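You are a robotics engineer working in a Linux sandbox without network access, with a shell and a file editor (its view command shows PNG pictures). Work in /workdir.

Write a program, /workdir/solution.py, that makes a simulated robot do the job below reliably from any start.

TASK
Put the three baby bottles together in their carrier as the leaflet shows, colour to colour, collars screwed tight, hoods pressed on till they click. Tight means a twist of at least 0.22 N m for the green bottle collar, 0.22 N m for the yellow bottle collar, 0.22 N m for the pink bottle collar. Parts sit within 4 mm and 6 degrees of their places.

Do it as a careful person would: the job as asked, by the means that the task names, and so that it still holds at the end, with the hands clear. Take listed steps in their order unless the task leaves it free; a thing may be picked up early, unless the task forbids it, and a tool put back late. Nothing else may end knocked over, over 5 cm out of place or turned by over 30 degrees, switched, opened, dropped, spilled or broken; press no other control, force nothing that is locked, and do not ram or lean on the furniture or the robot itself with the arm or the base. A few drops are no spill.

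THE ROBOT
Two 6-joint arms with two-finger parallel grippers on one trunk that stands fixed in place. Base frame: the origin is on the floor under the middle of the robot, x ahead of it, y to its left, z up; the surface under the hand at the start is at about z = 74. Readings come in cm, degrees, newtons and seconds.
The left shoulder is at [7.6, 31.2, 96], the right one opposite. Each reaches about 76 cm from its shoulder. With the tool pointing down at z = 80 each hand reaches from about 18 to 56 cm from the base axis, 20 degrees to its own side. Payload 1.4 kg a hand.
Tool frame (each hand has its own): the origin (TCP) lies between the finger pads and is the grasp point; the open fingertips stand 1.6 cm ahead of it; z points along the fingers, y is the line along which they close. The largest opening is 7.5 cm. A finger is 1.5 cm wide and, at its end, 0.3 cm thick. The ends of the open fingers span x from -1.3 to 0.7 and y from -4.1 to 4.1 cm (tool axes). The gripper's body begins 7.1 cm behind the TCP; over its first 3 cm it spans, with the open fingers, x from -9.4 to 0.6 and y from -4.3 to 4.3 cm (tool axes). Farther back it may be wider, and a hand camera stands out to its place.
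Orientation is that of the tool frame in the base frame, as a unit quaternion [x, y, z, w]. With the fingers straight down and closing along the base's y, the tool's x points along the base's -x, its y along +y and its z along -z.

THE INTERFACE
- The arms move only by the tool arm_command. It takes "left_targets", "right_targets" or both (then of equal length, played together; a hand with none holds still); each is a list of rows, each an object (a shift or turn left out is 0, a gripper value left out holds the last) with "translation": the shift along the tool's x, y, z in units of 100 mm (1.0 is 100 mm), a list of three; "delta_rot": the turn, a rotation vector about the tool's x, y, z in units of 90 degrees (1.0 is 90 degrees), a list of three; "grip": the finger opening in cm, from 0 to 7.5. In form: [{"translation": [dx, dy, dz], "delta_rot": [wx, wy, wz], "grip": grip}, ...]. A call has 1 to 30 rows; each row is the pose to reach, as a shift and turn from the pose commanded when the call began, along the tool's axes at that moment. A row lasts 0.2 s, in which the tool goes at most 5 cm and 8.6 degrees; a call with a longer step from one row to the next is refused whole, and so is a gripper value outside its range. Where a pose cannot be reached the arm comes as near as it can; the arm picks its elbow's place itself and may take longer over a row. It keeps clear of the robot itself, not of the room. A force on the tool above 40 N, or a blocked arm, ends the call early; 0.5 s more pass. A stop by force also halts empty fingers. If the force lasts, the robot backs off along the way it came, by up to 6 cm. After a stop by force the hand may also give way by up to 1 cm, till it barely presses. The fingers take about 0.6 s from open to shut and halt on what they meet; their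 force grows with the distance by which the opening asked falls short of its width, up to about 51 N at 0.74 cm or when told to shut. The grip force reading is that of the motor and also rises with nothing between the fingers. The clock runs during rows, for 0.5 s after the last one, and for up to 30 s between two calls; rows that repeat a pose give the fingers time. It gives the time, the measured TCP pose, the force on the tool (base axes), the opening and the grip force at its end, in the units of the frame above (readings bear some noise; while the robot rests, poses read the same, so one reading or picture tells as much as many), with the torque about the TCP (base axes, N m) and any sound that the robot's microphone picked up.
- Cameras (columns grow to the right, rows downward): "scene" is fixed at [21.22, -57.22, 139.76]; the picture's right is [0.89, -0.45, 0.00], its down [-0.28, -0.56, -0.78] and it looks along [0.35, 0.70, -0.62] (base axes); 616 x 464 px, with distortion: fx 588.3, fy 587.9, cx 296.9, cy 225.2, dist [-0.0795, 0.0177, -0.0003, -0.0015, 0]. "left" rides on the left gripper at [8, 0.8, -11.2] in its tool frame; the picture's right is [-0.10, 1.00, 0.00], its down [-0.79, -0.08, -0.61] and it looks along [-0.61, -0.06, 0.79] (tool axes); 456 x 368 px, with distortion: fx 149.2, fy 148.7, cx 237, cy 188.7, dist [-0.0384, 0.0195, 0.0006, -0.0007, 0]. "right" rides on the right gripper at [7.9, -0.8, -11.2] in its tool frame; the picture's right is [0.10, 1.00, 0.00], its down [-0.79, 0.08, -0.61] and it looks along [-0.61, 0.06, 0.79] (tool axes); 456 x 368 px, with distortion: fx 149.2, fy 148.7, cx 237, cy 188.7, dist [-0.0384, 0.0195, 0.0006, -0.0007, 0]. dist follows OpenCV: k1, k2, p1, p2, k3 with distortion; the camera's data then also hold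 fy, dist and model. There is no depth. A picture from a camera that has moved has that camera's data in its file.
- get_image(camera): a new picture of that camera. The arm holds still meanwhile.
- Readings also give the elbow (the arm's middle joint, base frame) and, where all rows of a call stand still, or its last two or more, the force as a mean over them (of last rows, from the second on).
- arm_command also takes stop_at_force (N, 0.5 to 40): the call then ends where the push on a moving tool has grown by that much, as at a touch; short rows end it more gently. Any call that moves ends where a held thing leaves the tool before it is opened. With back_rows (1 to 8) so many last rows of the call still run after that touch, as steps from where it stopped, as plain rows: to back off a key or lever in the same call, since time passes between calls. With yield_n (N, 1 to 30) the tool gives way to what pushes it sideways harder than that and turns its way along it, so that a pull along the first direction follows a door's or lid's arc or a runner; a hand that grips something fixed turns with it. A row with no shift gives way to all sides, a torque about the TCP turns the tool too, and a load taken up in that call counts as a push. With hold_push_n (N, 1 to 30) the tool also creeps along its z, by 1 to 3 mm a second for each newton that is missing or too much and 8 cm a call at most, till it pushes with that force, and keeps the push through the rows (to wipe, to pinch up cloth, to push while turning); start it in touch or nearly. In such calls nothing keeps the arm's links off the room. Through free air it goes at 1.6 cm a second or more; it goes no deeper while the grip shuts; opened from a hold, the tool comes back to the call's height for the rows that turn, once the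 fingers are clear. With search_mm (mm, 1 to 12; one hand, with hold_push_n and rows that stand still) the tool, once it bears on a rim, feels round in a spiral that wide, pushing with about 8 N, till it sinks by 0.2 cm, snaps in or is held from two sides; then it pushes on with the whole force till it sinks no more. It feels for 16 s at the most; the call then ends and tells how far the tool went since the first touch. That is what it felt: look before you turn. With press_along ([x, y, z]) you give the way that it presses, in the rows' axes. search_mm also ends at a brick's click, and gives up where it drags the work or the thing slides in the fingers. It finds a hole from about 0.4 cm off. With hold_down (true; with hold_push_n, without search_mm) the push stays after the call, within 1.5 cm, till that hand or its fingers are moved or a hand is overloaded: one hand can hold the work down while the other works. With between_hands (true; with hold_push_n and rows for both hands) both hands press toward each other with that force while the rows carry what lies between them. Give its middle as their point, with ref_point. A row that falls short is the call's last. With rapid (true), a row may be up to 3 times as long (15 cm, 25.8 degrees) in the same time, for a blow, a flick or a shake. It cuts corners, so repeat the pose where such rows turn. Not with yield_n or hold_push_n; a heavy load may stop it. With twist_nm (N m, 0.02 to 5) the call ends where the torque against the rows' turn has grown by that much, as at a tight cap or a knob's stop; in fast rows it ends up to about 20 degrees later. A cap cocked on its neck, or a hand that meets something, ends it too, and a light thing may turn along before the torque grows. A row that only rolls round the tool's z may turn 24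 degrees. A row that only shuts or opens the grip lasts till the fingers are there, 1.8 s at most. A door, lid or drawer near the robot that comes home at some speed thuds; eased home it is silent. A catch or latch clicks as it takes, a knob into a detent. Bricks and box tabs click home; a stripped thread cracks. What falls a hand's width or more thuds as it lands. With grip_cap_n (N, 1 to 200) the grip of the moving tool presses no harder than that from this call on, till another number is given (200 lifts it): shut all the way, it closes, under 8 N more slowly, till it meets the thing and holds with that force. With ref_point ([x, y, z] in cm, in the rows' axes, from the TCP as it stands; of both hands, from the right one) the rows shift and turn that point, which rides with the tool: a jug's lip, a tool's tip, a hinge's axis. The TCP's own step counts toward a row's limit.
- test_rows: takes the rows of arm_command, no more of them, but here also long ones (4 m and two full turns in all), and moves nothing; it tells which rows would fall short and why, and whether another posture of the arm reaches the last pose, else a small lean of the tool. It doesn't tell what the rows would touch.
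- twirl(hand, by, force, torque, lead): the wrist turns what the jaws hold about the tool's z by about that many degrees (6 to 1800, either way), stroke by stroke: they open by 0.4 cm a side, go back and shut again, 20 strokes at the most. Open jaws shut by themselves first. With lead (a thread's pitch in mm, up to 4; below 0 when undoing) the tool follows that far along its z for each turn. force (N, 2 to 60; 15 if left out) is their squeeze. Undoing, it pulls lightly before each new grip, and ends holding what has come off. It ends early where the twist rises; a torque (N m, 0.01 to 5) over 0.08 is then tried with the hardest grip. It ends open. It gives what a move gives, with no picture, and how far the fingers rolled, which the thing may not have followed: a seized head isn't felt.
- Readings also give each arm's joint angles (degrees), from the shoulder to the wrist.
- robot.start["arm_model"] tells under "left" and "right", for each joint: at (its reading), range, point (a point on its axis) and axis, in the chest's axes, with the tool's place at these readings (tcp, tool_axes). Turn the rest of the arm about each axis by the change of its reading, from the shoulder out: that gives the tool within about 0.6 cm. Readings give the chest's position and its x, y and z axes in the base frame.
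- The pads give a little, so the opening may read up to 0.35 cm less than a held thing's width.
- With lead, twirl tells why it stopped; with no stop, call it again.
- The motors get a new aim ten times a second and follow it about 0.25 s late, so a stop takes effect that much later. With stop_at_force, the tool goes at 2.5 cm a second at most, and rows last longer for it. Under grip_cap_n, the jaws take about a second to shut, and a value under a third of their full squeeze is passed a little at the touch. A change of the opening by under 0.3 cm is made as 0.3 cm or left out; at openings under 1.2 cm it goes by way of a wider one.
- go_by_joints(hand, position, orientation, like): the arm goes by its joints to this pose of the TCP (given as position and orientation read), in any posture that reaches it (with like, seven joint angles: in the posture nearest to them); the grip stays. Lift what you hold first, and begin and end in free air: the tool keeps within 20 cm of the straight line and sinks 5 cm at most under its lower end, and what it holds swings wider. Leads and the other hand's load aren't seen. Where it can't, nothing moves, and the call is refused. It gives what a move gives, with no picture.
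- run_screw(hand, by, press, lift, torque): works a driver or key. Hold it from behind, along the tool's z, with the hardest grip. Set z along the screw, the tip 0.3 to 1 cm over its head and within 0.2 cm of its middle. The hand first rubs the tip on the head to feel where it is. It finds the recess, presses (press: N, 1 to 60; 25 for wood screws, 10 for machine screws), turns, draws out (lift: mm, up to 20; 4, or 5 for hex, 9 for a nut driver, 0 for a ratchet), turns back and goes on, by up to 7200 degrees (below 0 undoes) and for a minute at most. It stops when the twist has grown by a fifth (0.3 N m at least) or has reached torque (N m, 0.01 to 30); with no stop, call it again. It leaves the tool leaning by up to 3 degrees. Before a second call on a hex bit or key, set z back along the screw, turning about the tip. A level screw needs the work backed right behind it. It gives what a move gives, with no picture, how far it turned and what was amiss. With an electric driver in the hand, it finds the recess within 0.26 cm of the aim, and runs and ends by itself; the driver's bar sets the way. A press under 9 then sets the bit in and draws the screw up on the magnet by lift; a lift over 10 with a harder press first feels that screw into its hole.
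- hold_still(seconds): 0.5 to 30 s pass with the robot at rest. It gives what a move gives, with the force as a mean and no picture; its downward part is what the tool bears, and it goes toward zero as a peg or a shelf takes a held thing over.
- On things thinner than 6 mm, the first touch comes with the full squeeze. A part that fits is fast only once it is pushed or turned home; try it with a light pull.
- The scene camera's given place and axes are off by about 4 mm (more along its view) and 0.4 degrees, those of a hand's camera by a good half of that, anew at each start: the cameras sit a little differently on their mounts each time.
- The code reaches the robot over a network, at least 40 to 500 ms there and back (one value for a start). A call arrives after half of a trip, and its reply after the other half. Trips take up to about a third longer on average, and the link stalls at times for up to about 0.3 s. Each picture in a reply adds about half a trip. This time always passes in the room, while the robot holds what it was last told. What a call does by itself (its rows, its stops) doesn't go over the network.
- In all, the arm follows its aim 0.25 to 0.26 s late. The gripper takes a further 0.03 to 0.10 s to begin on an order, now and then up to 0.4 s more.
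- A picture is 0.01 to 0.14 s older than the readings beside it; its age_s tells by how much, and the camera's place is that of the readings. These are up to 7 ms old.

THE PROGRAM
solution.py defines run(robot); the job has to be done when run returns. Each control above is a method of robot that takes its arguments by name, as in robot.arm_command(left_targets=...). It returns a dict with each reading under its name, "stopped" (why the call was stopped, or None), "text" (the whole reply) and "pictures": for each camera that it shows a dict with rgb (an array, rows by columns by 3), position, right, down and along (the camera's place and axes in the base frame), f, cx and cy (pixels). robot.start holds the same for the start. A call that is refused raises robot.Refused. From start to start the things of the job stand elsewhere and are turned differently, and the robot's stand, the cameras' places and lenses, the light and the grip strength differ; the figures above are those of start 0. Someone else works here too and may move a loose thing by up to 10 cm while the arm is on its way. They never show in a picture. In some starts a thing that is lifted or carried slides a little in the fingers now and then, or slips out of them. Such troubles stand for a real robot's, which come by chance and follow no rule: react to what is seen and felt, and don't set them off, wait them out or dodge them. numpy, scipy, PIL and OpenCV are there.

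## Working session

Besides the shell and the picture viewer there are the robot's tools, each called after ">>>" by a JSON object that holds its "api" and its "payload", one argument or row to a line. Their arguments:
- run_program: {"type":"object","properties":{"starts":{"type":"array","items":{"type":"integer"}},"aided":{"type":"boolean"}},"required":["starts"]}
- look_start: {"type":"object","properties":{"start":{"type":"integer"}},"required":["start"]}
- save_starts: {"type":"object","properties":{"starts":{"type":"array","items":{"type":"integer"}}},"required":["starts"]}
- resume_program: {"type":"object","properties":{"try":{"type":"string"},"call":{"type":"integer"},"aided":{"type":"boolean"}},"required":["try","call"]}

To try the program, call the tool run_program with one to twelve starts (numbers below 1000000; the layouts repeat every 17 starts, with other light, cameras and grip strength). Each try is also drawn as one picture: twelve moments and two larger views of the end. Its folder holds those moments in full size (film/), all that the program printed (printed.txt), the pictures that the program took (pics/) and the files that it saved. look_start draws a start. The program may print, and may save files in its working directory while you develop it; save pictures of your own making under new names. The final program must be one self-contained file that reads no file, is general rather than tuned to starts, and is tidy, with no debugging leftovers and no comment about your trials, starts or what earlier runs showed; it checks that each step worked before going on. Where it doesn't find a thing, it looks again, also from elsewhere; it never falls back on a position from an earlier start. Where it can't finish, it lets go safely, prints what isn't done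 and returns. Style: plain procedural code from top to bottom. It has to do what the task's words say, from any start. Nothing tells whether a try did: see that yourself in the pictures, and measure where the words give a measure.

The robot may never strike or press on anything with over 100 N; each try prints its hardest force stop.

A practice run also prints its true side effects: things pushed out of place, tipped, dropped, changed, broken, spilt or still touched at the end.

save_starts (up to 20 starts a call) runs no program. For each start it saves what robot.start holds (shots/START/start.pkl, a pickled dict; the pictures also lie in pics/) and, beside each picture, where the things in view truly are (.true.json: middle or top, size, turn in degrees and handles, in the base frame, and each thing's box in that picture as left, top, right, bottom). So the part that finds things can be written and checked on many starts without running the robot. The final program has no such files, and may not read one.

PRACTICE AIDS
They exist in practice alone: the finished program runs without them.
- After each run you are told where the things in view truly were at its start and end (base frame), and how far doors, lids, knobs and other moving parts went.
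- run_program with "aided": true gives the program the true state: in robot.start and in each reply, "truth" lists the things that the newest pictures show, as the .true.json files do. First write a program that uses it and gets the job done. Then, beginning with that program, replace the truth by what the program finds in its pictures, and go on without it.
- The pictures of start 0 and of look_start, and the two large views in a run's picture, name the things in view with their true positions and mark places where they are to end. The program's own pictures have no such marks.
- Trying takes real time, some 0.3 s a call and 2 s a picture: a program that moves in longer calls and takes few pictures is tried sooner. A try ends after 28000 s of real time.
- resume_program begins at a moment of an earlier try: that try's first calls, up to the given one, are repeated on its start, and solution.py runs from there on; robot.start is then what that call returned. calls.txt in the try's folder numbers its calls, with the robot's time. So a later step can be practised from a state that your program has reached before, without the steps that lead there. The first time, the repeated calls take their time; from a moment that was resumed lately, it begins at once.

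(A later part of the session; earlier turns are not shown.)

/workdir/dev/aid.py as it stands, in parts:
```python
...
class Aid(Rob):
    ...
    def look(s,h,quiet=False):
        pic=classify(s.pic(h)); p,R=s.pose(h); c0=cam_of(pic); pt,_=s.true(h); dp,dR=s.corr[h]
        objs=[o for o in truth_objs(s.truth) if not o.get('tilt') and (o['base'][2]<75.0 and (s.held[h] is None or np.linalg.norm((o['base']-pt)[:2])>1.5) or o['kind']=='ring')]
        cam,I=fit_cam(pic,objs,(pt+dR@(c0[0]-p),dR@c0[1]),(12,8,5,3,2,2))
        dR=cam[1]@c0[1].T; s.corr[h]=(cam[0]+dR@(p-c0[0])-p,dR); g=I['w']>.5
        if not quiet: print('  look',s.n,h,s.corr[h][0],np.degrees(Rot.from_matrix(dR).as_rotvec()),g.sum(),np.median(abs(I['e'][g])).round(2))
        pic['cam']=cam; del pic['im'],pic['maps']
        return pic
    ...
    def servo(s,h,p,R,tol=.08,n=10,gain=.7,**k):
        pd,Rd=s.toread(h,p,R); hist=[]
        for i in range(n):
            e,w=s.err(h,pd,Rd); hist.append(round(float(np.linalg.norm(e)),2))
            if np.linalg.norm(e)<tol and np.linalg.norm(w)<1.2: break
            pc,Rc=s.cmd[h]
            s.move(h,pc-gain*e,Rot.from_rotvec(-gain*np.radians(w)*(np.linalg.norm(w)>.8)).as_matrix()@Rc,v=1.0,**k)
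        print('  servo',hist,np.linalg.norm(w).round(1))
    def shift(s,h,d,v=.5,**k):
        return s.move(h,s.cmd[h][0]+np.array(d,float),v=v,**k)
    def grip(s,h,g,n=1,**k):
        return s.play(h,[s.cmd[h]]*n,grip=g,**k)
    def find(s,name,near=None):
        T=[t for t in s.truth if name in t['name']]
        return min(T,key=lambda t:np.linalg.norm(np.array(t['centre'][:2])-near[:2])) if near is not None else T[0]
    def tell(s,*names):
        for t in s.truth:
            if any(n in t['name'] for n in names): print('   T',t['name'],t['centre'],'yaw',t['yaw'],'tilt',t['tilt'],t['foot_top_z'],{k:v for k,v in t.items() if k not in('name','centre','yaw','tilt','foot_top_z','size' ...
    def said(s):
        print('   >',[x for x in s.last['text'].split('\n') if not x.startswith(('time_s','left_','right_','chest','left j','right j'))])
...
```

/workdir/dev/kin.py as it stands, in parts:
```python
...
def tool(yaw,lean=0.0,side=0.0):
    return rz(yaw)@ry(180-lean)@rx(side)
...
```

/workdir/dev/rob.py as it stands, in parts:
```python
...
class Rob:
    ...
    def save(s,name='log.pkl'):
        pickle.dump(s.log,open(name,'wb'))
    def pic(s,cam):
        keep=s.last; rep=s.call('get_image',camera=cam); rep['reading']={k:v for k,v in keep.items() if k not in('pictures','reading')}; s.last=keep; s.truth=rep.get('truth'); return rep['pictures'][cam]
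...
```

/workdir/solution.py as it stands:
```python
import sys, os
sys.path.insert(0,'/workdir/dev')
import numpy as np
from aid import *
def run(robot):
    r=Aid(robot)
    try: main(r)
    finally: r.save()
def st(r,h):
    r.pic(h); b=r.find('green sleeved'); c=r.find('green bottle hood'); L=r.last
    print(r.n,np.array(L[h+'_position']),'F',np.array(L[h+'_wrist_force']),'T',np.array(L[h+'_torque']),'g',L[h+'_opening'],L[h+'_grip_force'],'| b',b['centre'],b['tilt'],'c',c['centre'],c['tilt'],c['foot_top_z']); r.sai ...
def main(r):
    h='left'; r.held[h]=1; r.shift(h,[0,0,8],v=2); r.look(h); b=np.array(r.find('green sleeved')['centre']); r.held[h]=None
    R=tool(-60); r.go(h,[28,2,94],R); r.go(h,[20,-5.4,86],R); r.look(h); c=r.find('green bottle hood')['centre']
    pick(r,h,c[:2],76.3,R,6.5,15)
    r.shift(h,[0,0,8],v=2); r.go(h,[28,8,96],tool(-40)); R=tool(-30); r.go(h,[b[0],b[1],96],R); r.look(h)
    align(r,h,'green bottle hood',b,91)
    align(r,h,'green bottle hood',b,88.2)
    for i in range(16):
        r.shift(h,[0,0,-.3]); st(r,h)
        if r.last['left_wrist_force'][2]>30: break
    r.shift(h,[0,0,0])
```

```bash
cd /workdir; python3 - <<'E'
import pickle
L=pickle.load(open('/workdir/runs/018_start4/log.pkl','rb'))
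for i in (4,6,8,10,11):
    print(i,L[i]['call'][0],L[i]['text'],'\n')
E
```

```text
4 arm_command time_s: 446.5
left_position: [19.62, -4.46, 87.17]
left_orientation: [0.496, 0.868, -0.008, 0.015]
left_wrist_force: [0.7, 1.2, 1.9]
left_torque: [0.01, 0.05, -0.06]
left_opening: 6.53
left_grip_force: 0.0
left_joint angles: [67.6, 32.8, 0.0, 86.7, 58.5, 90.3, 8.1]
left_elbow: [12.2, 14.9, 118.21]
left hand out of reach, approached as far as the arm can: row 4 (row 4: the arm would meet the robot's body; short by 0.7 cm and 0.0 degrees)
right_position: [24.97, -25.13, 94.64]
right_orientation: [-0.331, 0.929, 0.055, 0.154]
right_wrist_force: [0.4, -0.1, 0.5]
right_torque: [0.01, 0.0, -0.02]
right_opening: 6.47
right_grip_force: 0.0
right_joint angles: [12.8, -24.3, 0.0, 130.8, 56.5, 81.8, -25.1]
right_elbow: [-2.69, -32.0, 120.1]
left joints allow a turn about the tool's z of: [0.0, -110.0]
chest position: [0.0, -0.02, 95.97]
chest axes: [[1.0, 0.0, 0.0], [0.0, 1.0, 0.0], [0.0, 0.0, 1.0]]
stops so far: 1, the hardest at 42 N 

6 arm_command time_s: 447.5
left_position: [19.66, -4.64, 87.02]
left_orientation: [0.492, 0.87, -0.01, 0.019]
left_wrist_force: [-0.7, 3.0, 2.2]
left_torque: [-0.02, 0.07, -0.06]
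left_opening: 6.53
left_grip_force: 0.1
left_joint angles: [67.7, 33.0, 0.0, 86.7, 58.0, 90.4, 8.7]
left_elbow: [12.2, 14.9, 118.21]
left hand out of reach, approached as far as the arm can: row 1 (row 1: the arm would meet the robot's body; short by 3.9 cm and 3.0 degrees)
right_position: [24.97, -25.13, 94.64]
right_orientation: [-0.331, 0.929, 0.055, 0.154]
right_wrist_force: [-0.3, -0.8, 0.3]
right_torque: [0.01, 0.01, 0.0]
right_opening: 6.47
right_grip_force: 0.0
right_joint angles: [12.8, -24.3, 0.0, 130.8, 56.5, 81.8, -25.1]
right_elbow: [-2.69, -32.0, 120.1]
left joints allow a turn about the tool's z of: [0.0, -110.0]
chest position: [0.0, -0.02, 95.97]
chest axes: [[1.0, 0.0, 0.0], [0.0, 1.0, 0.0], [0.0, 0.0, 1.0]]
stops so far: 1, the hardest at 42 N 

8 arm_command time_s: 448.4
left_position: [19.58, -4.6, 86.89]
left_orientation: [0.492, 0.87, -0.009, 0.018]
left_wrist_force: [0.9, -0.5, 1.6]
left_torque: [0.01, 0.04, -0.04]
left_opening: 6.53
left_grip_force: 0.1
left_joint angles: [67.7, 33.0, 0.0, 87.1, 57.7, 90.4, 8.7]
left_elbow: [12.2, 14.9, 118.21]
left hand out of reach, approached as far as the arm can: row 1 (row 1: the arm would meet the robot's body; short by 0.8 cm and 0.0 degrees)
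right_position: [24.97, -25.13, 94.64]
right_orientation: [-0.331, 0.929, 0.055, 0.154]
right_wrist_force: [0.0, 0.9, -0.1]
right_torque: [-0.02, 0.02, -0.04]
right_opening: 6.47
right_grip_force: 0.1
right_joint angles: [12.8, -24.3, 0.0, 130.8, 56.5, 81.8, -25.1]
right_elbow: [-2.69, -32.0, 120.1]
left joints allow a turn about the tool's z of: [0.0, -110.0]
chest position: [0.0, -0.02, 95.97]
chest axes: [[1.0, 0.0, 0.0], [0.0, 1.0, 0.0], [0.0, 0.0, 1.0]]
stops so far: 1, the hardest at 42 N 

10 arm_command time_s: 449.4
left_position: [19.59, -4.61, 86.88]
left_orientation: [0.492, 0.87, -0.009, 0.018]
left_wrist_force: [0.4, 0.3, 2.1]
left_torque: [-0.02, 0.06, -0.06]
left_opening: 6.53
left_grip_force: 0.0
left_joint angles: [67.7, 33.0, 0.0, 87.1, 57.7, 90.4, 8.7]
left_elbow: [12.2, 14.9, 118.21]
left hand out of reach, approached as far as the arm can: row 1 (row 1: the arm would meet the robot's body; short by 0.8 cm and 0.0 degrees)
right_position: [24.97, -25.13, 94.64]
right_orientation: [-0.331, 0.929, 0.055, 0.154]
right_wrist_force: [0.1, 0.1, 0.3]
right_torque: [0.0, 0.04, -0.02]
right_opening: 6.47
right_grip_force: 0.0
right_joint angles: [12.8, -24.3, 0.0, 130.8, 56.5, 81.8, -25.1]
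right_elbow: [-2.69, -32.0, 120.1]
left joints allow a turn about the tool's z of: [0.0, -110.0]
chest position: [0.0, -0.02, 95.97]
chest axes: [[1.0, 0.0, 0.0], [0.0, 1.0, 0.0], [0.0, 0.0, 1.0]]
stops so far: 1, the hardest at 42 N 

11 arm_command time_s: 450.2
left_position: [19.58, -4.61, 86.88]
left_orientation: [0.492, 0.87, -0.009, 0.018]
left_wrist_force: [0.0, 0.3, 0.8]
left_torque: [0.01, 0.07, -0.04]
left_opening: 6.53
left_grip_force: 0.0
left_joint angles: [67.7, 33.0, 0.0, 87.1, 57.7, 90.4, 8.7]
left_elbow: [12.2, 14.9, 118.21]
left hand out of reach, approached as far as the arm can: row 1 (row 1: the arm would meet the robot's body; short by 0.8 cm and 0.0 degrees)
right_position: [24.97, -25.13, 94.64]
right_orientation: [-0.331, 0.929, 0.055, 0.154]
right_wrist_force: [-0.6, -0.2, 0.4]
right_torque: [0.02, 0.0, 0.01]
right_opening: 6.47
right_grip_force: 0.1
right_joint angles: [12.8, -24.3, 0.0, 130.8, 56.5, 81.8, -25.1]
right_elbow: [-2.69, -32.0, 120.1]
left joints allow a turn about the tool's z of: [0.0, -110.0]
chest position: [0.0, -0.02, 95.97]
chest axes: [[1.0, 0.0, 0.0], [0.0, 1.0, 0.0], [0.0, 0.0, 1.0]]
stops so far: 1, the hardest at 42 N 
```

View /workdir/runs/018_start4/film.png

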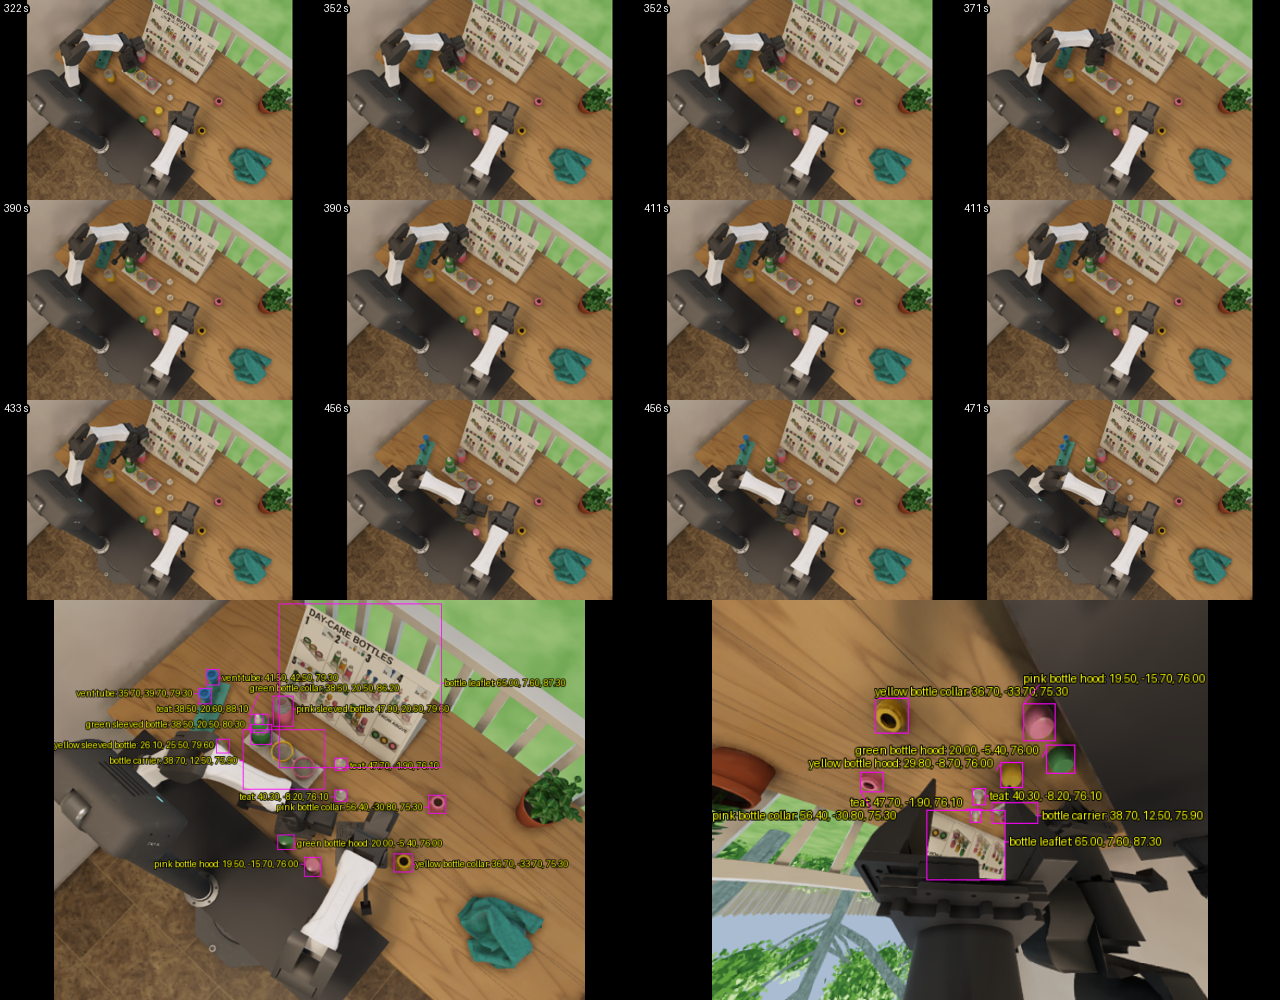

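```bash
cd /workdir; sed -i 's/R=tool(-60); r.go(h,\[28,2,94\],R)/R=tool(-105); r.go(h,[28,2,94],R)/' solution.py; grep -n "tool(-105)" solution.py
```

```text
14:    R=tool(-105); r.go(h,[28,2,94],R); r.go(h,[20,-5.4,86],R); r.look(h); c=r.find('green bottle hood')['centre']
```

>>> {"api": "resume_program", "payload": {
  "try": "017_start4",
  "call": 358,
  "aided": true
}}

```text
start 4: the program crashed; ended at 471 s after 33 calls; force stops 0; side effects: none; picture: runs/019_start4/film.png
truly, at the start (base frame, cm): bottle carrier middle [38.3, 11.3, 75.9], turned -89.0 degrees; green sleeved bottle middle [27.0, 13.0, 79.6], turned -83.0 degrees; vent tube middle [29.8, 36.9, 79.3], turned -64.0 degrees; teat middle [40.3, -8.2, 76.1], turned 87.0 degrees; yellow sleeved bottle middle [26.1, 25.5, 79.6], turned -51.0 degrees; vent tube middle [35.7, 39.7, 79.3], turned -64.0 degrees; teat middle [47.7, -1.9, 76.1], turned 100.0 degrees; pink sleeved bottle middle [47.9, 20.6, 79.6], turned 73.0 degrees; vent tube middle [41.5, 42.5, 79.3], turned -64.0 degrees; teat middle [30.4, 4.2, 76.1], turned -15.0 degrees; green bottle collar middle [42.1, -20.8, 75.3], turned 89.0 degrees; green bottle hood middle [20.0, -5.4, 76.0], turned -134.0 degrees; yellow bottle collar middle [36.7, -33.7, 75.3], turned -71.0 degrees; yellow bottle hood middle [29.8, -8.7, 76.0], turned 160.0 degrees; pink bottle collar middle [56.4, -30.8, 75.3], turned -25.0 degrees; pink bottle hood middle [19.5, -15.7, 76.0], turned 61.0 degrees
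truly, at the end (base frame, cm): bottle carrier middle [38.7, 12.5, 75.9], turned -88.0 degrees; green sleeved bottle middle [38.5, 20.5, 80.3], turned 137.0 degrees; teat middle [40.3, -8.2, 76.1], turned 87.0 degrees; yellow sleeved bottle middle [26.1, 25.5, 79.6], turned -51.0 degrees; vent tube middle [35.7, 39.7, 79.3], turned -64.0 degrees; teat middle [47.7, -1.9, 76.1], turned 100.0 degrees; pink sleeved bottle middle [47.9, 20.6, 79.6], turned 73.0 degrees; vent tube middle [41.5, 42.5, 79.3], turned -64.0 degrees; teat middle [38.5, 20.6, 88.1], turned -158.0 degrees; green bottle collar middle [38.5, 20.5, 86.2], turned 110.0 degrees; green bottle hood middle [20.0, -5.4, 76.0], turned -134.0 degrees; yellow bottle collar middle [36.7, -33.7, 75.3], turned -71.0 degrees; yellow bottle hood middle [29.8, -8.7, 76.0], turned 160.0 degrees; pink bottle collar middle [56.4, -30.8, 75.3], turned -25.0 degrees; pink bottle hood middle [19.5, -15.7, 76.0], turned 61.0 degrees
  look 2 left [ 0.58 -0.18 -0.54] [ 1.5   1.92 -1.84] 346 0.36
  look 5 left [ 0.72  0.68 -0.39] [ 3.6   0.31 -2.34] 257 0.21
  servo [7.75, 7.75, 7.75, 7.75, 7.74, 7.74, 7.74, 7.74, 7.73, 7.73] 2.3
  servo [10.67, 10.65, 10.65, 10.64, 10.64, 10.63, 10.63, 10.62, 10.62, 10.58] 2.4
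32 grip t 469.9 pos [20.77 -3.86 85.23] err [ 11.07  23.74 134.9 ] [ 25.46 -19.63 -12.42] F [-1.6  4.2 -0.3] T [ 0.01 -0.02  0.04] op 0.0 3.3  
Traceback (most recent call last):
  File "solution.py", line 7, in run
    try: main(r)
         ~~~~^^^
  File "solution.py", line 16, in main
    r.shift(h,[0,0,8],v=2); r.go(h,[28,8,96],tool(-40)); R=tool(-30); r.go(h,[b[0],b[1],96],R); r.look(h)
                            ~~~~^^^^^^^^^^^^^^^^^^^^^^^
  File "/workdir/dev/aid.py", line 20, in go
    return s.jmove(h,*s.toread(h,p,R),**k)
           ~~~~~~~^^^^^^^^^^^^^^^^^^^^^^^^
  File "/workdir/dev/rob.py", line 48, in jmove
    P=[fk(h,q0+(q1-q0)*i/n) for i in range(n+1)]
                ~~^~~
TypeError: unsupported operand type(s) for -: 'float' and 'NoneType'
```

```bash
cd /workdir; cat runs/019_start4/printed.txt | grep -v "^   > \['stops so far: 1, the hardest at 42 N'\]" | cut -c1-220; tail -2 runs/019_start4/calls.txt
```

```text
  look 2 left [ 0.58 -0.18 -0.54] [ 1.5   1.92 -1.84] 346 0.36
  look 5 left [ 0.72  0.68 -0.39] [ 3.6   0.31 -2.34] 257 0.21
  servo [7.75, 7.75, 7.75, 7.75, 7.74, 7.74, 7.74, 7.74, 7.73, 7.73] 2.3
  servo [10.67, 10.65, 10.65, 10.64, 10.64, 10.63, 10.63, 10.62, 10.62, 10.58] 2.4
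32 grip t 469.9 pos [20.77 -3.86 85.23] err [ 11.07  23.74 134.9 ] [ 25.46 -19.63 -12.42] F [-1.6  4.2 -0.3] T [ 0.01 -0.02  0.04] op 0.0 3.3  
Traceback (most recent call last):
  File "solution.py", line 7, in run
    try: main(r)
         ~~~~^^^
  File "solution.py", line 16, in main
    r.shift(h,[0,0,8],v=2); r.go(h,[28,8,96],tool(-40)); R=tool(-30); r.go(h,[b[0],b[1],96],R); r.look(h)
                            ~~~~^^^^^^^^^^^^^^^^^^^^^^^
  File "/workdir/dev/aid.py", line 20, in go
    return s.jmove(h,*s.toread(h,p,R),**k)
           ~~~~~~~^^^^^^^^^^^^^^^^^^^^^^^^
  File "/workdir/dev/rob.py", line 48, in jmove
    P=[fk(h,q0+(q1-q0)*i/n) for i in range(n+1)]
                ~~^~~
TypeError: unsupported operand type(s) for -: 'float' and 'NoneType'
390 469.9 s arm_command
391 471.2 s arm_command
```

```bash
cd /workdir; sed -i 's/R=tool(-105); r.go(h,\[28,2,94\],R); r.go(h,\[20,-5.4,86\],R)/R=tool(-60); r.go(h,[30,2,94],R); r.go(h,[29.8,-8.7,86],R)/; s/green bottle hood/yellow bottle hood/g' solution.py; grep -n "tool(-60)" solution.py
```

```text
14:    R=tool(-60); r.go(h,[30,2,94],R); r.go(h,[29.8,-8.7,86],R); r.look(h); c=r.find('yellow bottle hood')['centre']
```

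>>> {"api": "resume_program", "payload": {
  "try": "017_start4",
  "call": 358,
  "aided": true
}}

```text
start 4: the program ran to its end; ended at 481 s after 65 calls; force stops 0; side effects: dc green collar is still touched; dc yellow hood is still touched; picture: runs/020_start4/film.png
truly, at the start (base frame, cm): bottle carrier middle [38.3, 11.3, 75.9], turned -89.0 degrees; green sleeved bottle middle [27.0, 13.0, 79.6], turned -83.0 degrees; vent tube middle [29.8, 36.9, 79.3], turned -64.0 degrees; teat middle [40.3, -8.2, 76.1], turned 87.0 degrees; yellow sleeved bottle middle [26.1, 25.5, 79.6], turned -51.0 degrees; vent tube middle [35.7, 39.7, 79.3], turned -64.0 degrees; teat middle [47.7, -1.9, 76.1], turned 100.0 degrees; pink sleeved bottle middle [47.9, 20.6, 79.6], turned 73.0 degrees; vent tube middle [41.5, 42.5, 79.3], turned -64.0 degrees; teat middle [30.4, 4.2, 76.1], turned -15.0 degrees; green bottle collar middle [42.1, -20.8, 75.3], turned 89.0 degrees; green bottle hood middle [20.0, -5.4, 76.0], turned -134.0 degrees; yellow bottle collar middle [36.7, -33.7, 75.3], turned -71.0 degrees; yellow bottle hood middle [29.8, -8.7, 76.0], turned 160.0 degrees; pink bottle collar middle [56.4, -30.8, 75.3], turned -25.0 degrees; pink bottle hood middle [19.5, -15.7, 76.0], turned 61.0 degrees
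truly, at the end (base frame, cm): bottle carrier middle [38.7, 12.5, 75.9], turned -88.0 degrees; green sleeved bottle middle [38.5, 20.5, 80.3], turned 138.0 degrees; vent tube middle [38.5, 20.7, 81.9], turned 128.0 degrees; teat middle [40.3, -8.2, 76.1], turned 87.0 degrees; yellow sleeved bottle middle [26.1, 25.5, 79.6], turned -51.0 degrees; vent tube middle [35.7, 39.7, 79.3], turned -64.0 degrees; teat middle [47.7, -1.9, 76.1], turned 100.0 degrees; pink sleeved bottle middle [47.9, 20.6, 79.6], turned 73.0 degrees; vent tube middle [41.5, 42.5, 79.3], turned -64.0 degrees; green bottle collar middle [38.4, 20.6, 86.1], turned 110.0 degrees; green bottle hood middle [20.0, -5.4, 76.0], turned -134.0 degrees; yellow bottle collar middle [36.7, -33.7, 75.3], turned -71.0 degrees; yellow bottle hood middle [38.4, 20.6, 88.9], turned -166.0 degrees; pink bottle collar middle [56.4, -30.8, 75.3], turned -25.0 degrees; pink bottle hood middle [19.5, -15.7, 76.0], turned 61.0 degrees; drying stand middle [35.7, 39.7, 76.5], turned -64.0 degrees
 -0.06] g 4.25 11.5 | b [38.5, 20.5, 80.3] 0 c [38.7, 20.4, 90.1] 2 [88.0, 92.2]
   > ['stops so far: 1, the hardest at 42 N']
40 [38.08 20.18 89.79] F [-1.2  0.5  2.4] T [ 0.09  0.06 -0.02] g 4.25 11.8 | b [38.5, 20.5, 80.3] 0 c [38.7, 20.4, 89.8] 2 [87.7, 91.9]
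   > ['stops so far: 1, the hardest at 42 N']
42 [38.   20.21 89.49] F [-0.8  0.2  2.1] T [0.08 0.03 0.02] g 4.25 11.3 | b [38.5, 20.5, 80.3] 0 c [38.6, 20.4, 89.5] 2 [87.4, 91.6]
   > ['stops so far: 1, the hardest at 42 N']
44 [37.93 20.24 89.17] F [-0.6  0.8  2. ] T [ 0.05  0.03 -0.02] g 4.25 11.7 | b [38.5, 20.4, 80.3] 0 c [38.6, 20.4, 89.2] 2 [87.1, 91.3]
   > ['stops so far: 1, the hardest at 42 N']
46 [37.91 20.3  88.9 ] F [ 4.  -0.5  7.1] T [0.1  0.03 0.  ] g 4.25 11.4 | b [38.5, 20.5, 80.3] 0 c [38.5, 20.5, 88.9] 2 [86.8, 91.0]
   > ['stops so far: 1, the hardest at 42 N']
48 [37.9  20.3  88.84] F [-3.1  1.3  6.2] T [ 0.09 -0.04 -0.05] g 4.25 11.7 | b [38.5, 20.5, 80.3] 0 c [38.5, 20.5, 88.9] 2 [86.8, 91.0]
   > ['stops so far: 1, the hardest at 42 N']
50 [37.92 20.32 88.68] F [ 0.7  0.4 11.5] T [ 0.18 -0.04 -0.07] g 4.26 12.7 | b [38.5, 20.5, 80.3] 0 c [38.5, 20.5, 88.9] 0 [86.9, 90.9]
   > ['stops so far: 1, the hardest at 42 N']
52 [37.9  20.32 88.43] F [ 0.  -0.5 12.2] T [ 0.16  0.   -0.05] g 4.25 11.1 | b [38.5, 20.5, 80.3] 0 c [38.5, 20.5, 88.9] 0 [86.9, 90.9]
   > ['stops so far: 1, the hardest at 42 N']
54 [37.88 20.3  88.25] F [-1.3 -0.2 15.4] T [ 0.17 -0.06 -0.05] g 4.26 11.7 | b [38.5, 20.5, 80.3] 0 c [38.5, 20.5, 88.8] 0 [86.8, 90.9]
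   > ['stops so far: 1, the hardest at 42 N']
56 [37.87 20.34 88.2 ] F [ 2.  -0.6 21.7] T [ 0.22 -0.1  -0.06] g 4.26 11.8 | b [38.5, 20.5, 80.3] 0 c [38.5, 20.5, 88.8] 0 [86.8, 90.9]
   > ['stops so far: 1, the hardest at 42 N']
58 [37.74 20.45 88.06] F [ 2.6 -1.  25.2] T [ 0.31 -0.18 -0.06] g 4.24 10.9 | b [38.5, 20.5, 80.3] 1 c [38.5, 20.6, 88.9] 1 [86.8, 90.9]
   > ['stops so far: 1, the hardest at 42 N']
60 [37.64 20.46 87.89] F [ 1.9 -0.8 29.4] T [ 0.33 -0.17 -0.04] g 4.24 11.1 | b [38.5, 20.5, 80.3] 0 c [38.5, 20.6, 88.9] 1 [86.8, 90.9]
   > ['stops so far: 1, the hardest at 42 N']
62 [37.62 20.48 87.72] F [ 2.9 -1.2 29.8] T [ 0.35 -0.08 -0.08] g 4.24 11.4 | b [38.5, 20.5, 80.3] 0 c [38.5, 20.6, 88.9] 1 [86.8, 90.9]
   > ['stops so far: 1, the hardest at 42 N']
64 [37.54 20.55 87.6 ] F [ 3.5 -1.4 31.8] T [ 0.39 -0.07 -0.04] g 4.24 10.6 | b [38.5, 20.5, 80.3] 1 c [38.4, 20.6, 88.9] 1 [86.8, 90.9]
   > ['stops so far: 1, the hardest at 42 N']
```

```bash
cd /workdir; cat runs/020_start4/printed.txt | grep -v "^   > \['stops so far: 1, the hardest at 42 N'\]" | cut -c1-220; tail -2 runs/020_start4/calls.txt
```

```text
  look 2 left [ 0.58 -0.18 -0.54] [ 1.5   1.92 -1.84] 346 0.36
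  look 5 left [ 0.79  0.61 -0.49] [ 3.42  0.83 -1.85] 388 0.28
  servo [0.34, 0.08] 0.8
  servo [0.14, 0.08] 0.7
14 grip t 454.9 pos [28.87 -9.64 76.55] err [-0.03  0.05  0.15] [-0.03 -0.39 -0.51] F [ 1.  -0.4  0.4] T [ 0.07 -0.02  0.02] op 4.29 13.4  
  look 18 left [ 0.56  0.02 -0.2 ] [ 1.92  2.24 -1.09] 399 0.36
  align [ 0.   0.3 -3.7] 2
  align [0.5 0.2 0.1] 2
  align [-0.1  0.2  0.2] 2
  align [-0.1  0.2  0.1] 2
  align [-0.1  0.1  0.1] 2
  align [-0.1  0.1 -2.7] 2
  align [ 0.3 -0.2 -0.4] 2
  align [ 0.1 -0.2  0. ] 2
  align [ 0.  -0.2  0.1] 2
  align [-0.1  0.   0. ] 2
38 [38.01 20.21 90.1 ] F [-2.   0.6  1.8] T [ 0.1   0.03 -0.06] g 4.25 11.5 | b [38.5, 20.5, 80.3] 0 c [38.7, 20.4, 90.1] 2 [88.0, 92.2]
40 [38.08 20.18 89.79] F [-1.2  0.5  2.4] T [ 0.09  0.06 -0.02] g 4.25 11.8 | b [38.5, 20.5, 80.3] 0 c [38.7, 20.4, 89.8] 2 [87.7, 91.9]
42 [38.   20.21 89.49] F [-0.8  0.2  2.1] T [0.08 0.03 0.02] g 4.25 11.3 | b [38.5, 20.5, 80.3] 0 c [38.6, 20.4, 89.5] 2 [87.4, 91.6]
44 [37.93 20.24 89.17] F [-0.6  0.8  2. ] T [ 0.05  0.03 -0.02] g 4.25 11.7 | b [38.5, 20.4, 80.3] 0 c [38.6, 20.4, 89.2] 2 [87.1, 91.3]
46 [37.91 20.3  88.9 ] F [ 4.  -0.5  7.1] T [0.1  0.03 0.  ] g 4.25 11.4 | b [38.5, 20.5, 80.3] 0 c [38.5, 20.5, 88.9] 2 [86.8, 91.0]
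48 [37.9  20.3  88.84] F [-3.1  1.3  6.2] T [ 0.09 -0.04 -0.05] g 4.25 11.7 | b [38.5, 20.5, 80.3] 0 c [38.5, 20.5, 88.9] 2 [86.8, 91.0]
50 [37.92 20.32 88.68] F [ 0.7  0.4 11.5] T [ 0.18 -0.04 -0.07] g 4.26 12.7 | b [38.5, 20.5, 80.3] 0 c [38.5, 20.5, 88.9] 0 [86.9, 90.9]
52 [37.9  20.32 88.43] F [ 0.  -0.5 12.2] T [ 0.16  0.   -0.05] g 4.25 11.1 | b [38.5, 20.5, 80.3] 0 c [38.5, 20.5, 88.9] 0 [86.9, 90.9]
54 [37.88 20.3  88.25] F [-1.3 -0.2 15.4] T [ 0.17 -0.06 -0.05] g 4.26 11.7 | b [38.5, 20.5, 80.3] 0 c [38.5, 20.5, 88.8] 0 [86.8, 90.9]
56 [37.87 20.34 88.2 ] F [ 2.  -0.6 21.7] T [ 0.22 -0.1  -0.06] g 4.26 11.8 | b [38.5, 20.5, 80.3] 0 c [38.5, 20.5, 88.8] 0 [86.8, 90.9]
58 [37.74 20.45 88.06] F [ 2.6 -1.  25.2] T [ 0.31 -0.18 -0.06] g 4.24 10.9 | b [38.5, 20.5, 80.3] 1 c [38.5, 20.6, 88.9] 1 [86.8, 90.9]
60 [37.64 20.46 87.89] F [ 1.9 -0.8 29.4] T [ 0.33 -0.17 -0.04] g 4.24 11.1 | b [38.5, 20.5, 80.3] 0 c [38.5, 20.6, 88.9] 1 [86.8, 90.9]
62 [37.62 20.48 87.72] F [ 2.9 -1.2 29.8] T [ 0.35 -0.08 -0.08] g 4.24 11.4 | b [38.5, 20.5, 80.3] 0 c [38.5, 20.6, 88.9] 1 [86.8, 90.9]
64 [37.54 20.55 87.6 ] F [ 3.5 -1.4 31.8] T [ 0.39 -0.07 -0.04] g 4.24 10.6 | b [38.5, 20.5, 80.3] 1 c [38.4, 20.6, 88.9] 1 [86.8, 90.9]
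422 479.8 s get_image
423 480.6 s arm_command
```

```bash
cd /workdir; cat > solution.py <<'E'
import sys, os
sys.path.insert(0,'/workdir/dev')
import numpy as np
from aid import *
def run(robot):
    r=Aid(robot)
    try: main(r)
    finally: r.save()
def st(r,h):
    r.pic(h); b=r.find('green sleeved'); c=r.find('yellow bottle hood'); L=r.last
    print(r.n,np.array(L[h+'_position']),'F',np.array(L[h+'_wrist_force']),'T',np.array(L[h+'_torque']),'g',L[h+'_opening'],L[h+'_grip_force'],'| b',b['centre'],b['tilt'],'c',c['centre'],c['tilt'],c['foot_top_z']); r.said()
def main(r):
    h='left'; r.held[h]=1; r.grip(h,6.5); r.shift(h,[0,0,6],v=1); r.look(h); b=np.array(r.find('green sleeved')['centre']); st(r,h)
    R=tool(-30); r.grip(h,0,grip_cap_n=10); r.servo(h,[b[0],b[1],93],R,.1); r.look(h); r.servo(h,[b[0],b[1],93],R,.1)
    for i in range(16):
        r.shift(h,[0,0,-.25]); st(r,h)
        if r.last['left_wrist_force'][2]>34: break
    r.shift(h,[0,0,4]); st(r,h)
E
```

```text
(no output)
```

>>> {"api": "resume_program", "payload": {
  "try": "020_start4",
  "call": 423,
  "aided": true
}}

```text
start 4: the program ran to its end; ended at 509 s after 48 calls; force stops 0; side effects: dc yellow hood is still touched; picture: runs/021_start4/film.png
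truly, at the start (base frame, cm): bottle carrier middle [38.3, 11.3, 75.9], turned -89.0 degrees; green sleeved bottle middle [27.0, 13.0, 79.6], turned -83.0 degrees; vent tube middle [29.8, 36.9, 79.3], turned -64.0 degrees; teat middle [40.3, -8.2, 76.1], turned 87.0 degrees; yellow sleeved bottle middle [26.1, 25.5, 79.6], turned -51.0 degrees; vent tube middle [35.7, 39.7, 79.3], turned -64.0 degrees; teat middle [47.7, -1.9, 76.1], turned 100.0 degrees; pink sleeved bottle middle [47.9, 20.6, 79.6], turned 73.0 degrees; vent tube middle [41.5, 42.5, 79.3], turned -64.0 degrees; teat middle [30.4, 4.2, 76.1], turned -15.0 degrees; green bottle collar middle [42.1, -20.8, 75.3], turned 89.0 degrees; green bottle hood middle [20.0, -5.4, 76.0], turned -134.0 degrees; yellow bottle collar middle [36.7, -33.7, 75.3], turned -71.0 degrees; yellow bottle hood middle [29.8, -8.7, 76.0], turned 160.0 degrees; pink bottle collar middle [56.4, -30.8, 75.3], turned -25.0 degrees; pink bottle hood middle [19.5, -15.7, 76.0], turned 61.0 degrees
truly, at the end (base frame, cm): bottle carrier middle [38.7, 12.6, 75.9], turned -88.0 degrees; green sleeved bottle middle [38.3, 20.5, 80.3], turned 136.0 degrees; teat middle [40.3, -8.2, 76.1], turned 87.0 degrees; yellow sleeved bottle middle [26.1, 25.5, 79.6], turned -51.0 degrees; vent tube middle [35.7, 39.7, 79.3], turned -64.0 degrees; teat middle [47.7, -1.9, 76.1], turned 100.0 degrees; pink sleeved bottle middle [47.9, 20.6, 79.6], turned 73.0 degrees; vent tube middle [41.5, 42.5, 79.3], turned -64.0 degrees; green bottle collar middle [38.3, 20.5, 86.2], turned 109.0 degrees; green bottle hood middle [20.0, -5.4, 76.0], turned -134.0 degrees; yellow bottle collar middle [36.7, -33.7, 75.3], turned -71.0 degrees; yellow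 bottle hood middle [38.5, 20.5, 91.8], turned -164.0 degrees; pink bottle collar middle [56.4, -30.8, 75.3], turned -25.0 degrees; pink bottle hood middle [19.5, -15.7, 76.0], turned 61.0 degrees; drying stand middle [35.7, 39.7, 76.5], turned -64.0 degrees; bottle leaflet middle [65.0, 7.6, 87.3], turned -86.0 degrees
.07  0.02 -0.04] g 3.98 6.4 | b [38.4, 20.5, 80.3] 0 c [38.2, 20.7, 89.5] 4 [87.3, 91.7]
   > ['stops so far: 1, the hardest at 42 N']
24 [37.62 20.41 92.1 ] F [-2.3  1.1  1.4] T [ 0.04  0.04 -0.02] g 3.98 6.4 | b [38.4, 20.5, 80.3] 0 c [38.1, 20.7, 89.3] 6 [87.0, 91.6]
   > ['stops so far: 1, the hardest at 42 N']
26 [37.78 20.36 91.91] F [-2.2  1.2  2.4] T [-0.03  0.06 -0.02] g 3.98 6.6 | b [38.4, 20.5, 80.3] 0 c [38.3, 20.6, 89.1] 5 [86.8, 91.4]
   > ['stops so far: 1, the hardest at 42 N']
28 [37.71 20.31 91.72] F [1.  0.6 5.9] T [ 0.    0.14 -0.04] g 3.98 7.1 | b [38.3, 20.5, 80.3] 1 c [38.1, 20.6, 89.0] 2 [86.9, 91.0]
   > ['stops so far: 1, the hardest at 42 N']
30 [37.82 20.31 91.62] F [ 3.1 -0.9  9.7] T [-0.03  0.07 -0.03] g 3.99 7.6 | b [38.3, 20.5, 80.3] 1 c [38.3, 20.6, 88.9] 1 [86.9, 91.0]
   > ['stops so far: 1, the hardest at 42 N']
32 [37.85 20.33 91.43] F [ 1.5 -0.7  9.7] T [ 0.03  0.08 -0.05] g 4.0 7.6 | b [38.3, 20.5, 80.3] 1 c [38.3, 20.7, 88.9] 1 [86.9, 91.0]
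   > ['stops so far: 1, the hardest at 42 N']
34 [37.84 20.42 91.21] F [ 0.6 -0.9 11.4] T [0.   0.12 0.  ] g 4.01 8.8 | b [38.3, 20.5, 80.3] 1 c [38.3, 20.6, 88.9] 1 [86.9, 91.0]
   > ['stops so far: 1, the hardest at 42 N']
36 [37.79 20.35 91.01] F [-0.5 -0.1 12.4] T [ 0.01  0.08 -0.02] g 4.04 9.3 | b [38.3, 20.5, 80.3] 1 c [38.3, 20.6, 88.9] 1 [86.9, 90.9]
   > ['stops so far: 1, the hardest at 42 N']
38 [37.82 20.39 90.78] F [-0.4 -0.6 13.2] T [ 0.04  0.1  -0.01] g 4.06 10.7 | b [38.3, 20.5, 80.3] 1 c [38.3, 20.6, 88.9] 1 [86.9, 90.9]
   > ['stops so far: 1, the hardest at 42 N']
40 [37.85 20.35 90.59] F [-0.4 -0.4 13.5] T [ 0.02  0.09 -0.01] g 4.08 11.6 | b [38.3, 20.5, 80.3] 0 c [38.3, 20.6, 88.9] 0 [86.9, 90.9]
   > ['stops so far: 1, the hardest at 42 N']
42 [37.8  20.35 90.44] F [-0.5  0.3 14. ] T [ 0.01  0.09 -0.02] g 4.08 11.7 | b [38.3, 20.5, 80.3] 0 c [38.3, 20.6, 88.9] 0 [86.9, 90.9]
   > ['stops so far: 1, the hardest at 42 N']
44 [37.77 20.38 90.03] F [-1.   0.  11.9] T [ 0.05  0.08 -0.03] g 4.16 10.8 | b [38.3, 20.5, 80.3] 0 c [38.3, 20.6, 88.9] 0 [86.9, 90.9]
   > ['stops so far: 1, the hardest at 42 N']
46 [37.72 20.42 89.9 ] F [ 3.5 -0.6 15.8] T [-0.12  0.12  0.02] g 4.18 11.9 | b [38.3, 20.5, 80.3] 0 c [38.3, 20.6, 88.9] 0 [86.9, 90.9]
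   > ['stops so far: 1, the hardest at 42 N']
48 [37.96 20.36 93.03] F [ 1.  -1.  -2.8] T [ 0.01 -0.06  0.01] g 4.18 11.8 | b [38.3, 20.5, 80.3] 0 c [38.5, 20.5, 91.8] 0 [89.7, 93.8]
   > ['stops so far: 1, the hardest at 42 N']
```

```bash
cd /workdir; cat runs/021_start4/printed.txt | grep -v "^   > \['stops so far: 1, the hardest at 42 N'\]" | cut -c1-220; tail -2 runs/021_start4/calls.txt
```

```text
  look 3 left [ 0.56 -0.05 -0.29] [ 1.72  2.1  -1.81] 370 0.39
4 [38.1  20.27 91.64] F [ 0.4 -0.1 -3. ] T [ 0.06 -0.06  0.02] g 6.54 0.0 | b [38.4, 20.5, 80.3] 0 c [38.3, 20.4, 88.9] 0 [86.9, 90.9]
  servo [1.53, 0.65, 0.19, 0.03] 0.7
  look 9 left [ 0.55  0.09 -0.26] [ 1.62  2.55 -1.62] 409 0.37
  servo [0.14, 0.23, 0.15, 0.17, 0.15, 0.05] 0.3
16 [37.84 20.42 93.1 ] F [0.3 1.8 1.4] T [-0.05  0.07 -0.05] g 3.98 6.8 | b [38.4, 20.5, 80.3] 0 c [38.3, 20.8, 90.3] 3 [88.1, 92.4]
18 [37.85 20.34 92.84] F [-0.3  0.6  2.1] T [-0.03  0.06 -0.06] g 3.98 6.8 | b [38.4, 20.5, 80.3] 0 c [38.3, 20.7, 90.0] 3 [87.8, 92.1]
20 [37.78 20.36 92.48] F [ 0.5 -0.2  2.1] T [-0.02  0.08 -0.07] g 3.98 7.7 | b [38.4, 20.5, 80.3] 0 c [38.2, 20.7, 89.6] 3 [87.5, 91.8]
22 [37.73 20.39 92.33] F [-0.2  0.5  2.1] T [-0.07  0.02 -0.04] g 3.98 6.4 | b [38.4, 20.5, 80.3] 0 c [38.2, 20.7, 89.5] 4 [87.3, 91.7]
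24 [37.62 20.41 92.1 ] F [-2.3  1.1  1.4] T [ 0.04  0.04 -0.02] g 3.98 6.4 | b [38.4, 20.5, 80.3] 0 c [38.1, 20.7, 89.3] 6 [87.0, 91.6]
26 [37.78 20.36 91.91] F [-2.2  1.2  2.4] T [-0.03  0.06 -0.02] g 3.98 6.6 | b [38.4, 20.5, 80.3] 0 c [38.3, 20.6, 89.1] 5 [86.8, 91.4]
28 [37.71 20.31 91.72] F [1.  0.6 5.9] T [ 0.    0.14 -0.04] g 3.98 7.1 | b [38.3, 20.5, 80.3] 1 c [38.1, 20.6, 89.0] 2 [86.9, 91.0]
30 [37.82 20.31 91.62] F [ 3.1 -0.9  9.7] T [-0.03  0.07 -0.03] g 3.99 7.6 | b [38.3, 20.5, 80.3] 1 c [38.3, 20.6, 88.9] 1 [86.9, 91.0]
32 [37.85 20.33 91.43] F [ 1.5 -0.7  9.7] T [ 0.03  0.08 -0.05] g 4.0 7.6 | b [38.3, 20.5, 80.3] 1 c [38.3, 20.7, 88.9] 1 [86.9, 91.0]
34 [37.84 20.42 91.21] F [ 0.6 -0.9 11.4] T [0.   0.12 0.  ] g 4.01 8.8 | b [38.3, 20.5, 80.3] 1 c [38.3, 20.6, 88.9] 1 [86.9, 91.0]
36 [37.79 20.35 91.01] F [-0.5 -0.1 12.4] T [ 0.01  0.08 -0.02] g 4.04 9.3 | b [38.3, 20.5, 80.3] 1 c [38.3, 20.6, 88.9] 1 [86.9, 90.9]
38 [37.82 20.39 90.78] F [-0.4 -0.6 13.2] T [ 0.04  0.1  -0.01] g 4.06 10.7 | b [38.3, 20.5, 80.3] 1 c [38.3, 20.6, 88.9] 1 [86.9, 90.9]
40 [37.85 20.35 90.59] F [-0.4 -0.4 13.5] T [ 0.02  0.09 -0.01] g 4.08 11.6 | b [38.3, 20.5, 80.3] 0 c [38.3, 20.6, 88.9] 0 [86.9, 90.9]
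42 [37.8  20.35 90.44] F [-0.5  0.3 14. ] T [ 0.01  0.09 -0.02] g 4.08 11.7 | b [38.3, 20.5, 80.3] 0 c [38.3, 20.6, 88.9] 0 [86.9, 90.9]
44 [37.77 20.38 90.03] F [-1.   0.  11.9] T [ 0.05  0.08 -0.03] g 4.16 10.8 | b [38.3, 20.5, 80.3] 0 c [38.3, 20.6, 88.9] 0 [86.9, 90.9]
46 [37.72 20.42 89.9 ] F [ 3.5 -0.6 15.8] T [-0.12  0.12  0.02] g 4.18 11.9 | b [38.3, 20.5, 80.3] 0 c [38.3, 20.6, 88.9] 0 [86.9, 90.9]
48 [37.96 20.36 93.03] F [ 1.  -1.  -2.8] T [ 0.01 -0.06  0.01] g 4.18 11.8 | b [38.3, 20.5, 80.3] 0 c [38.5, 20.5, 91.8] 0 [89.7, 93.8]
470 509.3 s arm_command
471 509.4 s get_image
```

```bash
cd /workdir; sed -i 's/r.shift(h,\[0,0,6\],v=1)/r.shift(h,[0,0,9],v=1)/; s/for i in range(16)/for i in range(24)/' solution.py
```

```text
(no output)
```

>>> {"api": "resume_program", "payload": {
  "try": "020_start4",
  "call": 423,
  "aided": true
}}

```text
start 4: the program ran to its end; ended at 508 s after 41 calls; force stops 0; side effects: none; picture: runs/022_start4/film.png
truly, at the start (base frame, cm): bottle carrier middle [38.3, 11.3, 75.9], turned -89.0 degrees; green sleeved bottle middle [27.0, 13.0, 79.6], turned -83.0 degrees; vent tube middle [29.8, 36.9, 79.3], turned -64.0 degrees; teat middle [40.3, -8.2, 76.1], turned 87.0 degrees; yellow sleeved bottle middle [26.1, 25.5, 79.6], turned -51.0 degrees; vent tube middle [35.7, 39.7, 79.3], turned -64.0 degrees; teat middle [47.7, -1.9, 76.1], turned 100.0 degrees; pink sleeved bottle middle [47.9, 20.6, 79.6], turned 73.0 degrees; vent tube middle [41.5, 42.5, 79.3], turned -64.0 degrees; teat middle [30.4, 4.2, 76.1], turned -15.0 degrees; green bottle collar middle [42.1, -20.8, 75.3], turned 89.0 degrees; green bottle hood middle [20.0, -5.4, 76.0], turned -134.0 degrees; yellow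 bottle collar middle [36.7, -33.7, 75.3], turned -71.0 degrees; yellow bottle hood middle [29.8, -8.7, 76.0], turned 160.0 degrees; pink bottle collar middle [56.4, -30.8, 75.3], turned -25.0 degrees; pink bottle hood middle [19.5, -15.7, 76.0], turned 61.0 degrees
truly, at the end (base frame, cm): bottle carrier middle [38.7, 12.6, 75.9], turned -88.0 degrees; green sleeved bottle middle [38.3, 20.5, 80.3], turned 137.0 degrees; teat middle [40.3, -8.2, 76.1], turned 87.0 degrees; yellow sleeved bottle middle [26.1, 25.5, 79.6], turned -51.0 degrees; vent tube middle [35.7, 39.7, 79.3], turned -64.0 degrees; teat middle [47.7, -1.9, 76.1], turned 100.0 degrees; pink sleeved bottle middle [47.9, 20.6, 79.6], turned 73.0 degrees; vent tube middle [41.5, 42.5, 79.3], turned -64.0 degrees; green bottle collar middle [38.3, 20.5, 86.2], turned 110.0 degrees; green bottle hood middle [20.0, -5.4, 76.0], turned -134.0 degrees; yellow bottle collar middle [36.7, -33.7, 75.3], turned -71.0 degrees; yellow bottle hood middle [38.4, 20.5, 88.9], turned -162.0 degrees; pink bottle collar middle [56.4, -30.8, 75.3], turned -25.0 degrees; pink bottle hood middle [19.5, -15.7, 76.0], turned 61.0 degrees; drying stand middle [35.7, 39.7, 76.5], turned -64.0 degrees; bottle leaflet middle [65.0, 7.6, 87.3], turned -86.0 degrees
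-0.5  2.3] T [-0.03  0.09 -0.01] g 0.0 1.8 | b [38.4, 20.5, 80.3] 0 c [38.3, 20.4, 88.9] 0 [86.9, 90.9]
   > ['stops so far: 1, the hardest at 42 N']
17 [38.05 20.38 92.75] F [0.9 0.2 2. ] T [-0.01  0.04 -0.03] g 0.0 1.9 | b [38.4, 20.5, 80.3] 0 c [38.3, 20.4, 88.9] 0 [86.9, 90.9]
   > ['stops so far: 1, the hardest at 42 N']
19 [38.02 20.37 92.5 ] F [-0.9  1.3  2.2] T [-0.07  0.06 -0.01] g 0.0 1.7 | b [38.4, 20.5, 80.3] 0 c [38.3, 20.4, 88.9] 0 [86.9, 90.9]
   > ['stops so far: 1, the hardest at 42 N']
21 [37.9  20.42 92.32] F [ 3.9 -0.6  7.9] T [-0.05  0.08 -0.01] g 0.0 2.0 | b [38.4, 20.5, 80.3] 0 c [38.3, 20.5, 88.8] 0 [86.8, 90.9]
   > ['stops so far: 1, the hardest at 42 N']
23 [37.87 20.54 92.18] F [ 4.1 -1.3 13.1] T [ 0.02  0.1  -0.05] g 0.0 1.7 | b [38.4, 20.5, 80.3] 0 c [38.2, 20.6, 88.8] 0 [86.8, 90.8]
   > ['stops so far: 1, the hardest at 42 N']
25 [37.75 20.55 92.11] F [ 3.1 -0.7 15.8] T [-0.01  0.12 -0.03] g 0.0 1.8 | b [38.3, 20.5, 80.3] 1 c [38.1, 20.6, 88.8] 1 [86.8, 90.9]
   > ['stops so far: 1, the hardest at 42 N']
27 [37.76 20.57 92.06] F [ 3.4 -0.6 19.6] T [ 0.04  0.15 -0.04] g 0.0 1.6 | b [38.3, 20.5, 80.3] 1 c [38.1, 20.6, 88.8] 1 [86.8, 90.8]
   > ['stops so far: 1, the hardest at 42 N']
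29 [37.72 20.55 91.98] F [ 1.9 -0.3 21.7] T [ 0.04  0.12 -0.03] g 0.0 1.5 | b [38.3, 20.5, 80.3] 1 c [38.1, 20.6, 88.8] 1 [86.7, 90.8]
   > ['stops so far: 1, the hardest at 42 N']
31 [37.6  20.56 91.87] F [ 2.3 -0.3 23.3] T [ 0.04  0.14 -0.08] g 0.0 1.5 | b [38.3, 20.5, 80.3] 1 c [38.1, 20.6, 88.8] 1 [86.7, 90.8]
   > ['stops so far: 1, the hardest at 42 N']
33 [37.54 20.61 91.78] F [ 2.4 -0.5 26.8] T [ 0.05  0.15 -0.05] g 0.0 1.6 | b [38.3, 20.5, 80.3] 1 c [38.1, 20.6, 88.8] 1 [86.7, 90.8]
   > ['stops so far: 1, the hardest at 42 N']
35 [37.5  20.62 91.64] F [ 2.3 -1.7 30.3] T [ 0.07  0.14 -0.03] g 0.0 1.1 | b [38.3, 20.6, 80.3] 1 c [38.1, 20.6, 88.8] 1 [86.7, 90.8]
   > ['stops so far: 1, the hardest at 42 N']
37 [37.49 20.7  91.38] F [ 2.2 -0.5 30.8] T [ 0.1   0.17 -0.04] g 0.0 1.7 | b [38.3, 20.6, 80.3] 1 c [38.1, 20.7, 88.8] 1 [86.7, 90.8]
   > ['stops so far: 1, the hardest at 42 N']
39 [37.49 20.71 91.31] F [ 3.7 -2.2 35.1] T [ 0.07  0.18 -0.02] g 0.0 2.0 | b [38.3, 20.6, 80.3] 1 c [38.1, 20.7, 88.7] 1 [86.7, 90.8]
   > ['stops so far: 1, the hardest at 42 N']
41 [38.35 20.44 93.65] F [-2.7  1.  -2.2] T [ 0.01 -0.08 -0.03] g 0.0 1.7 | b [38.3, 20.5, 80.3] 0 c [38.4, 20.5, 88.9] 0 [86.9, 90.9]
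   > ['stops so far: 1, the hardest at 42 N']
```

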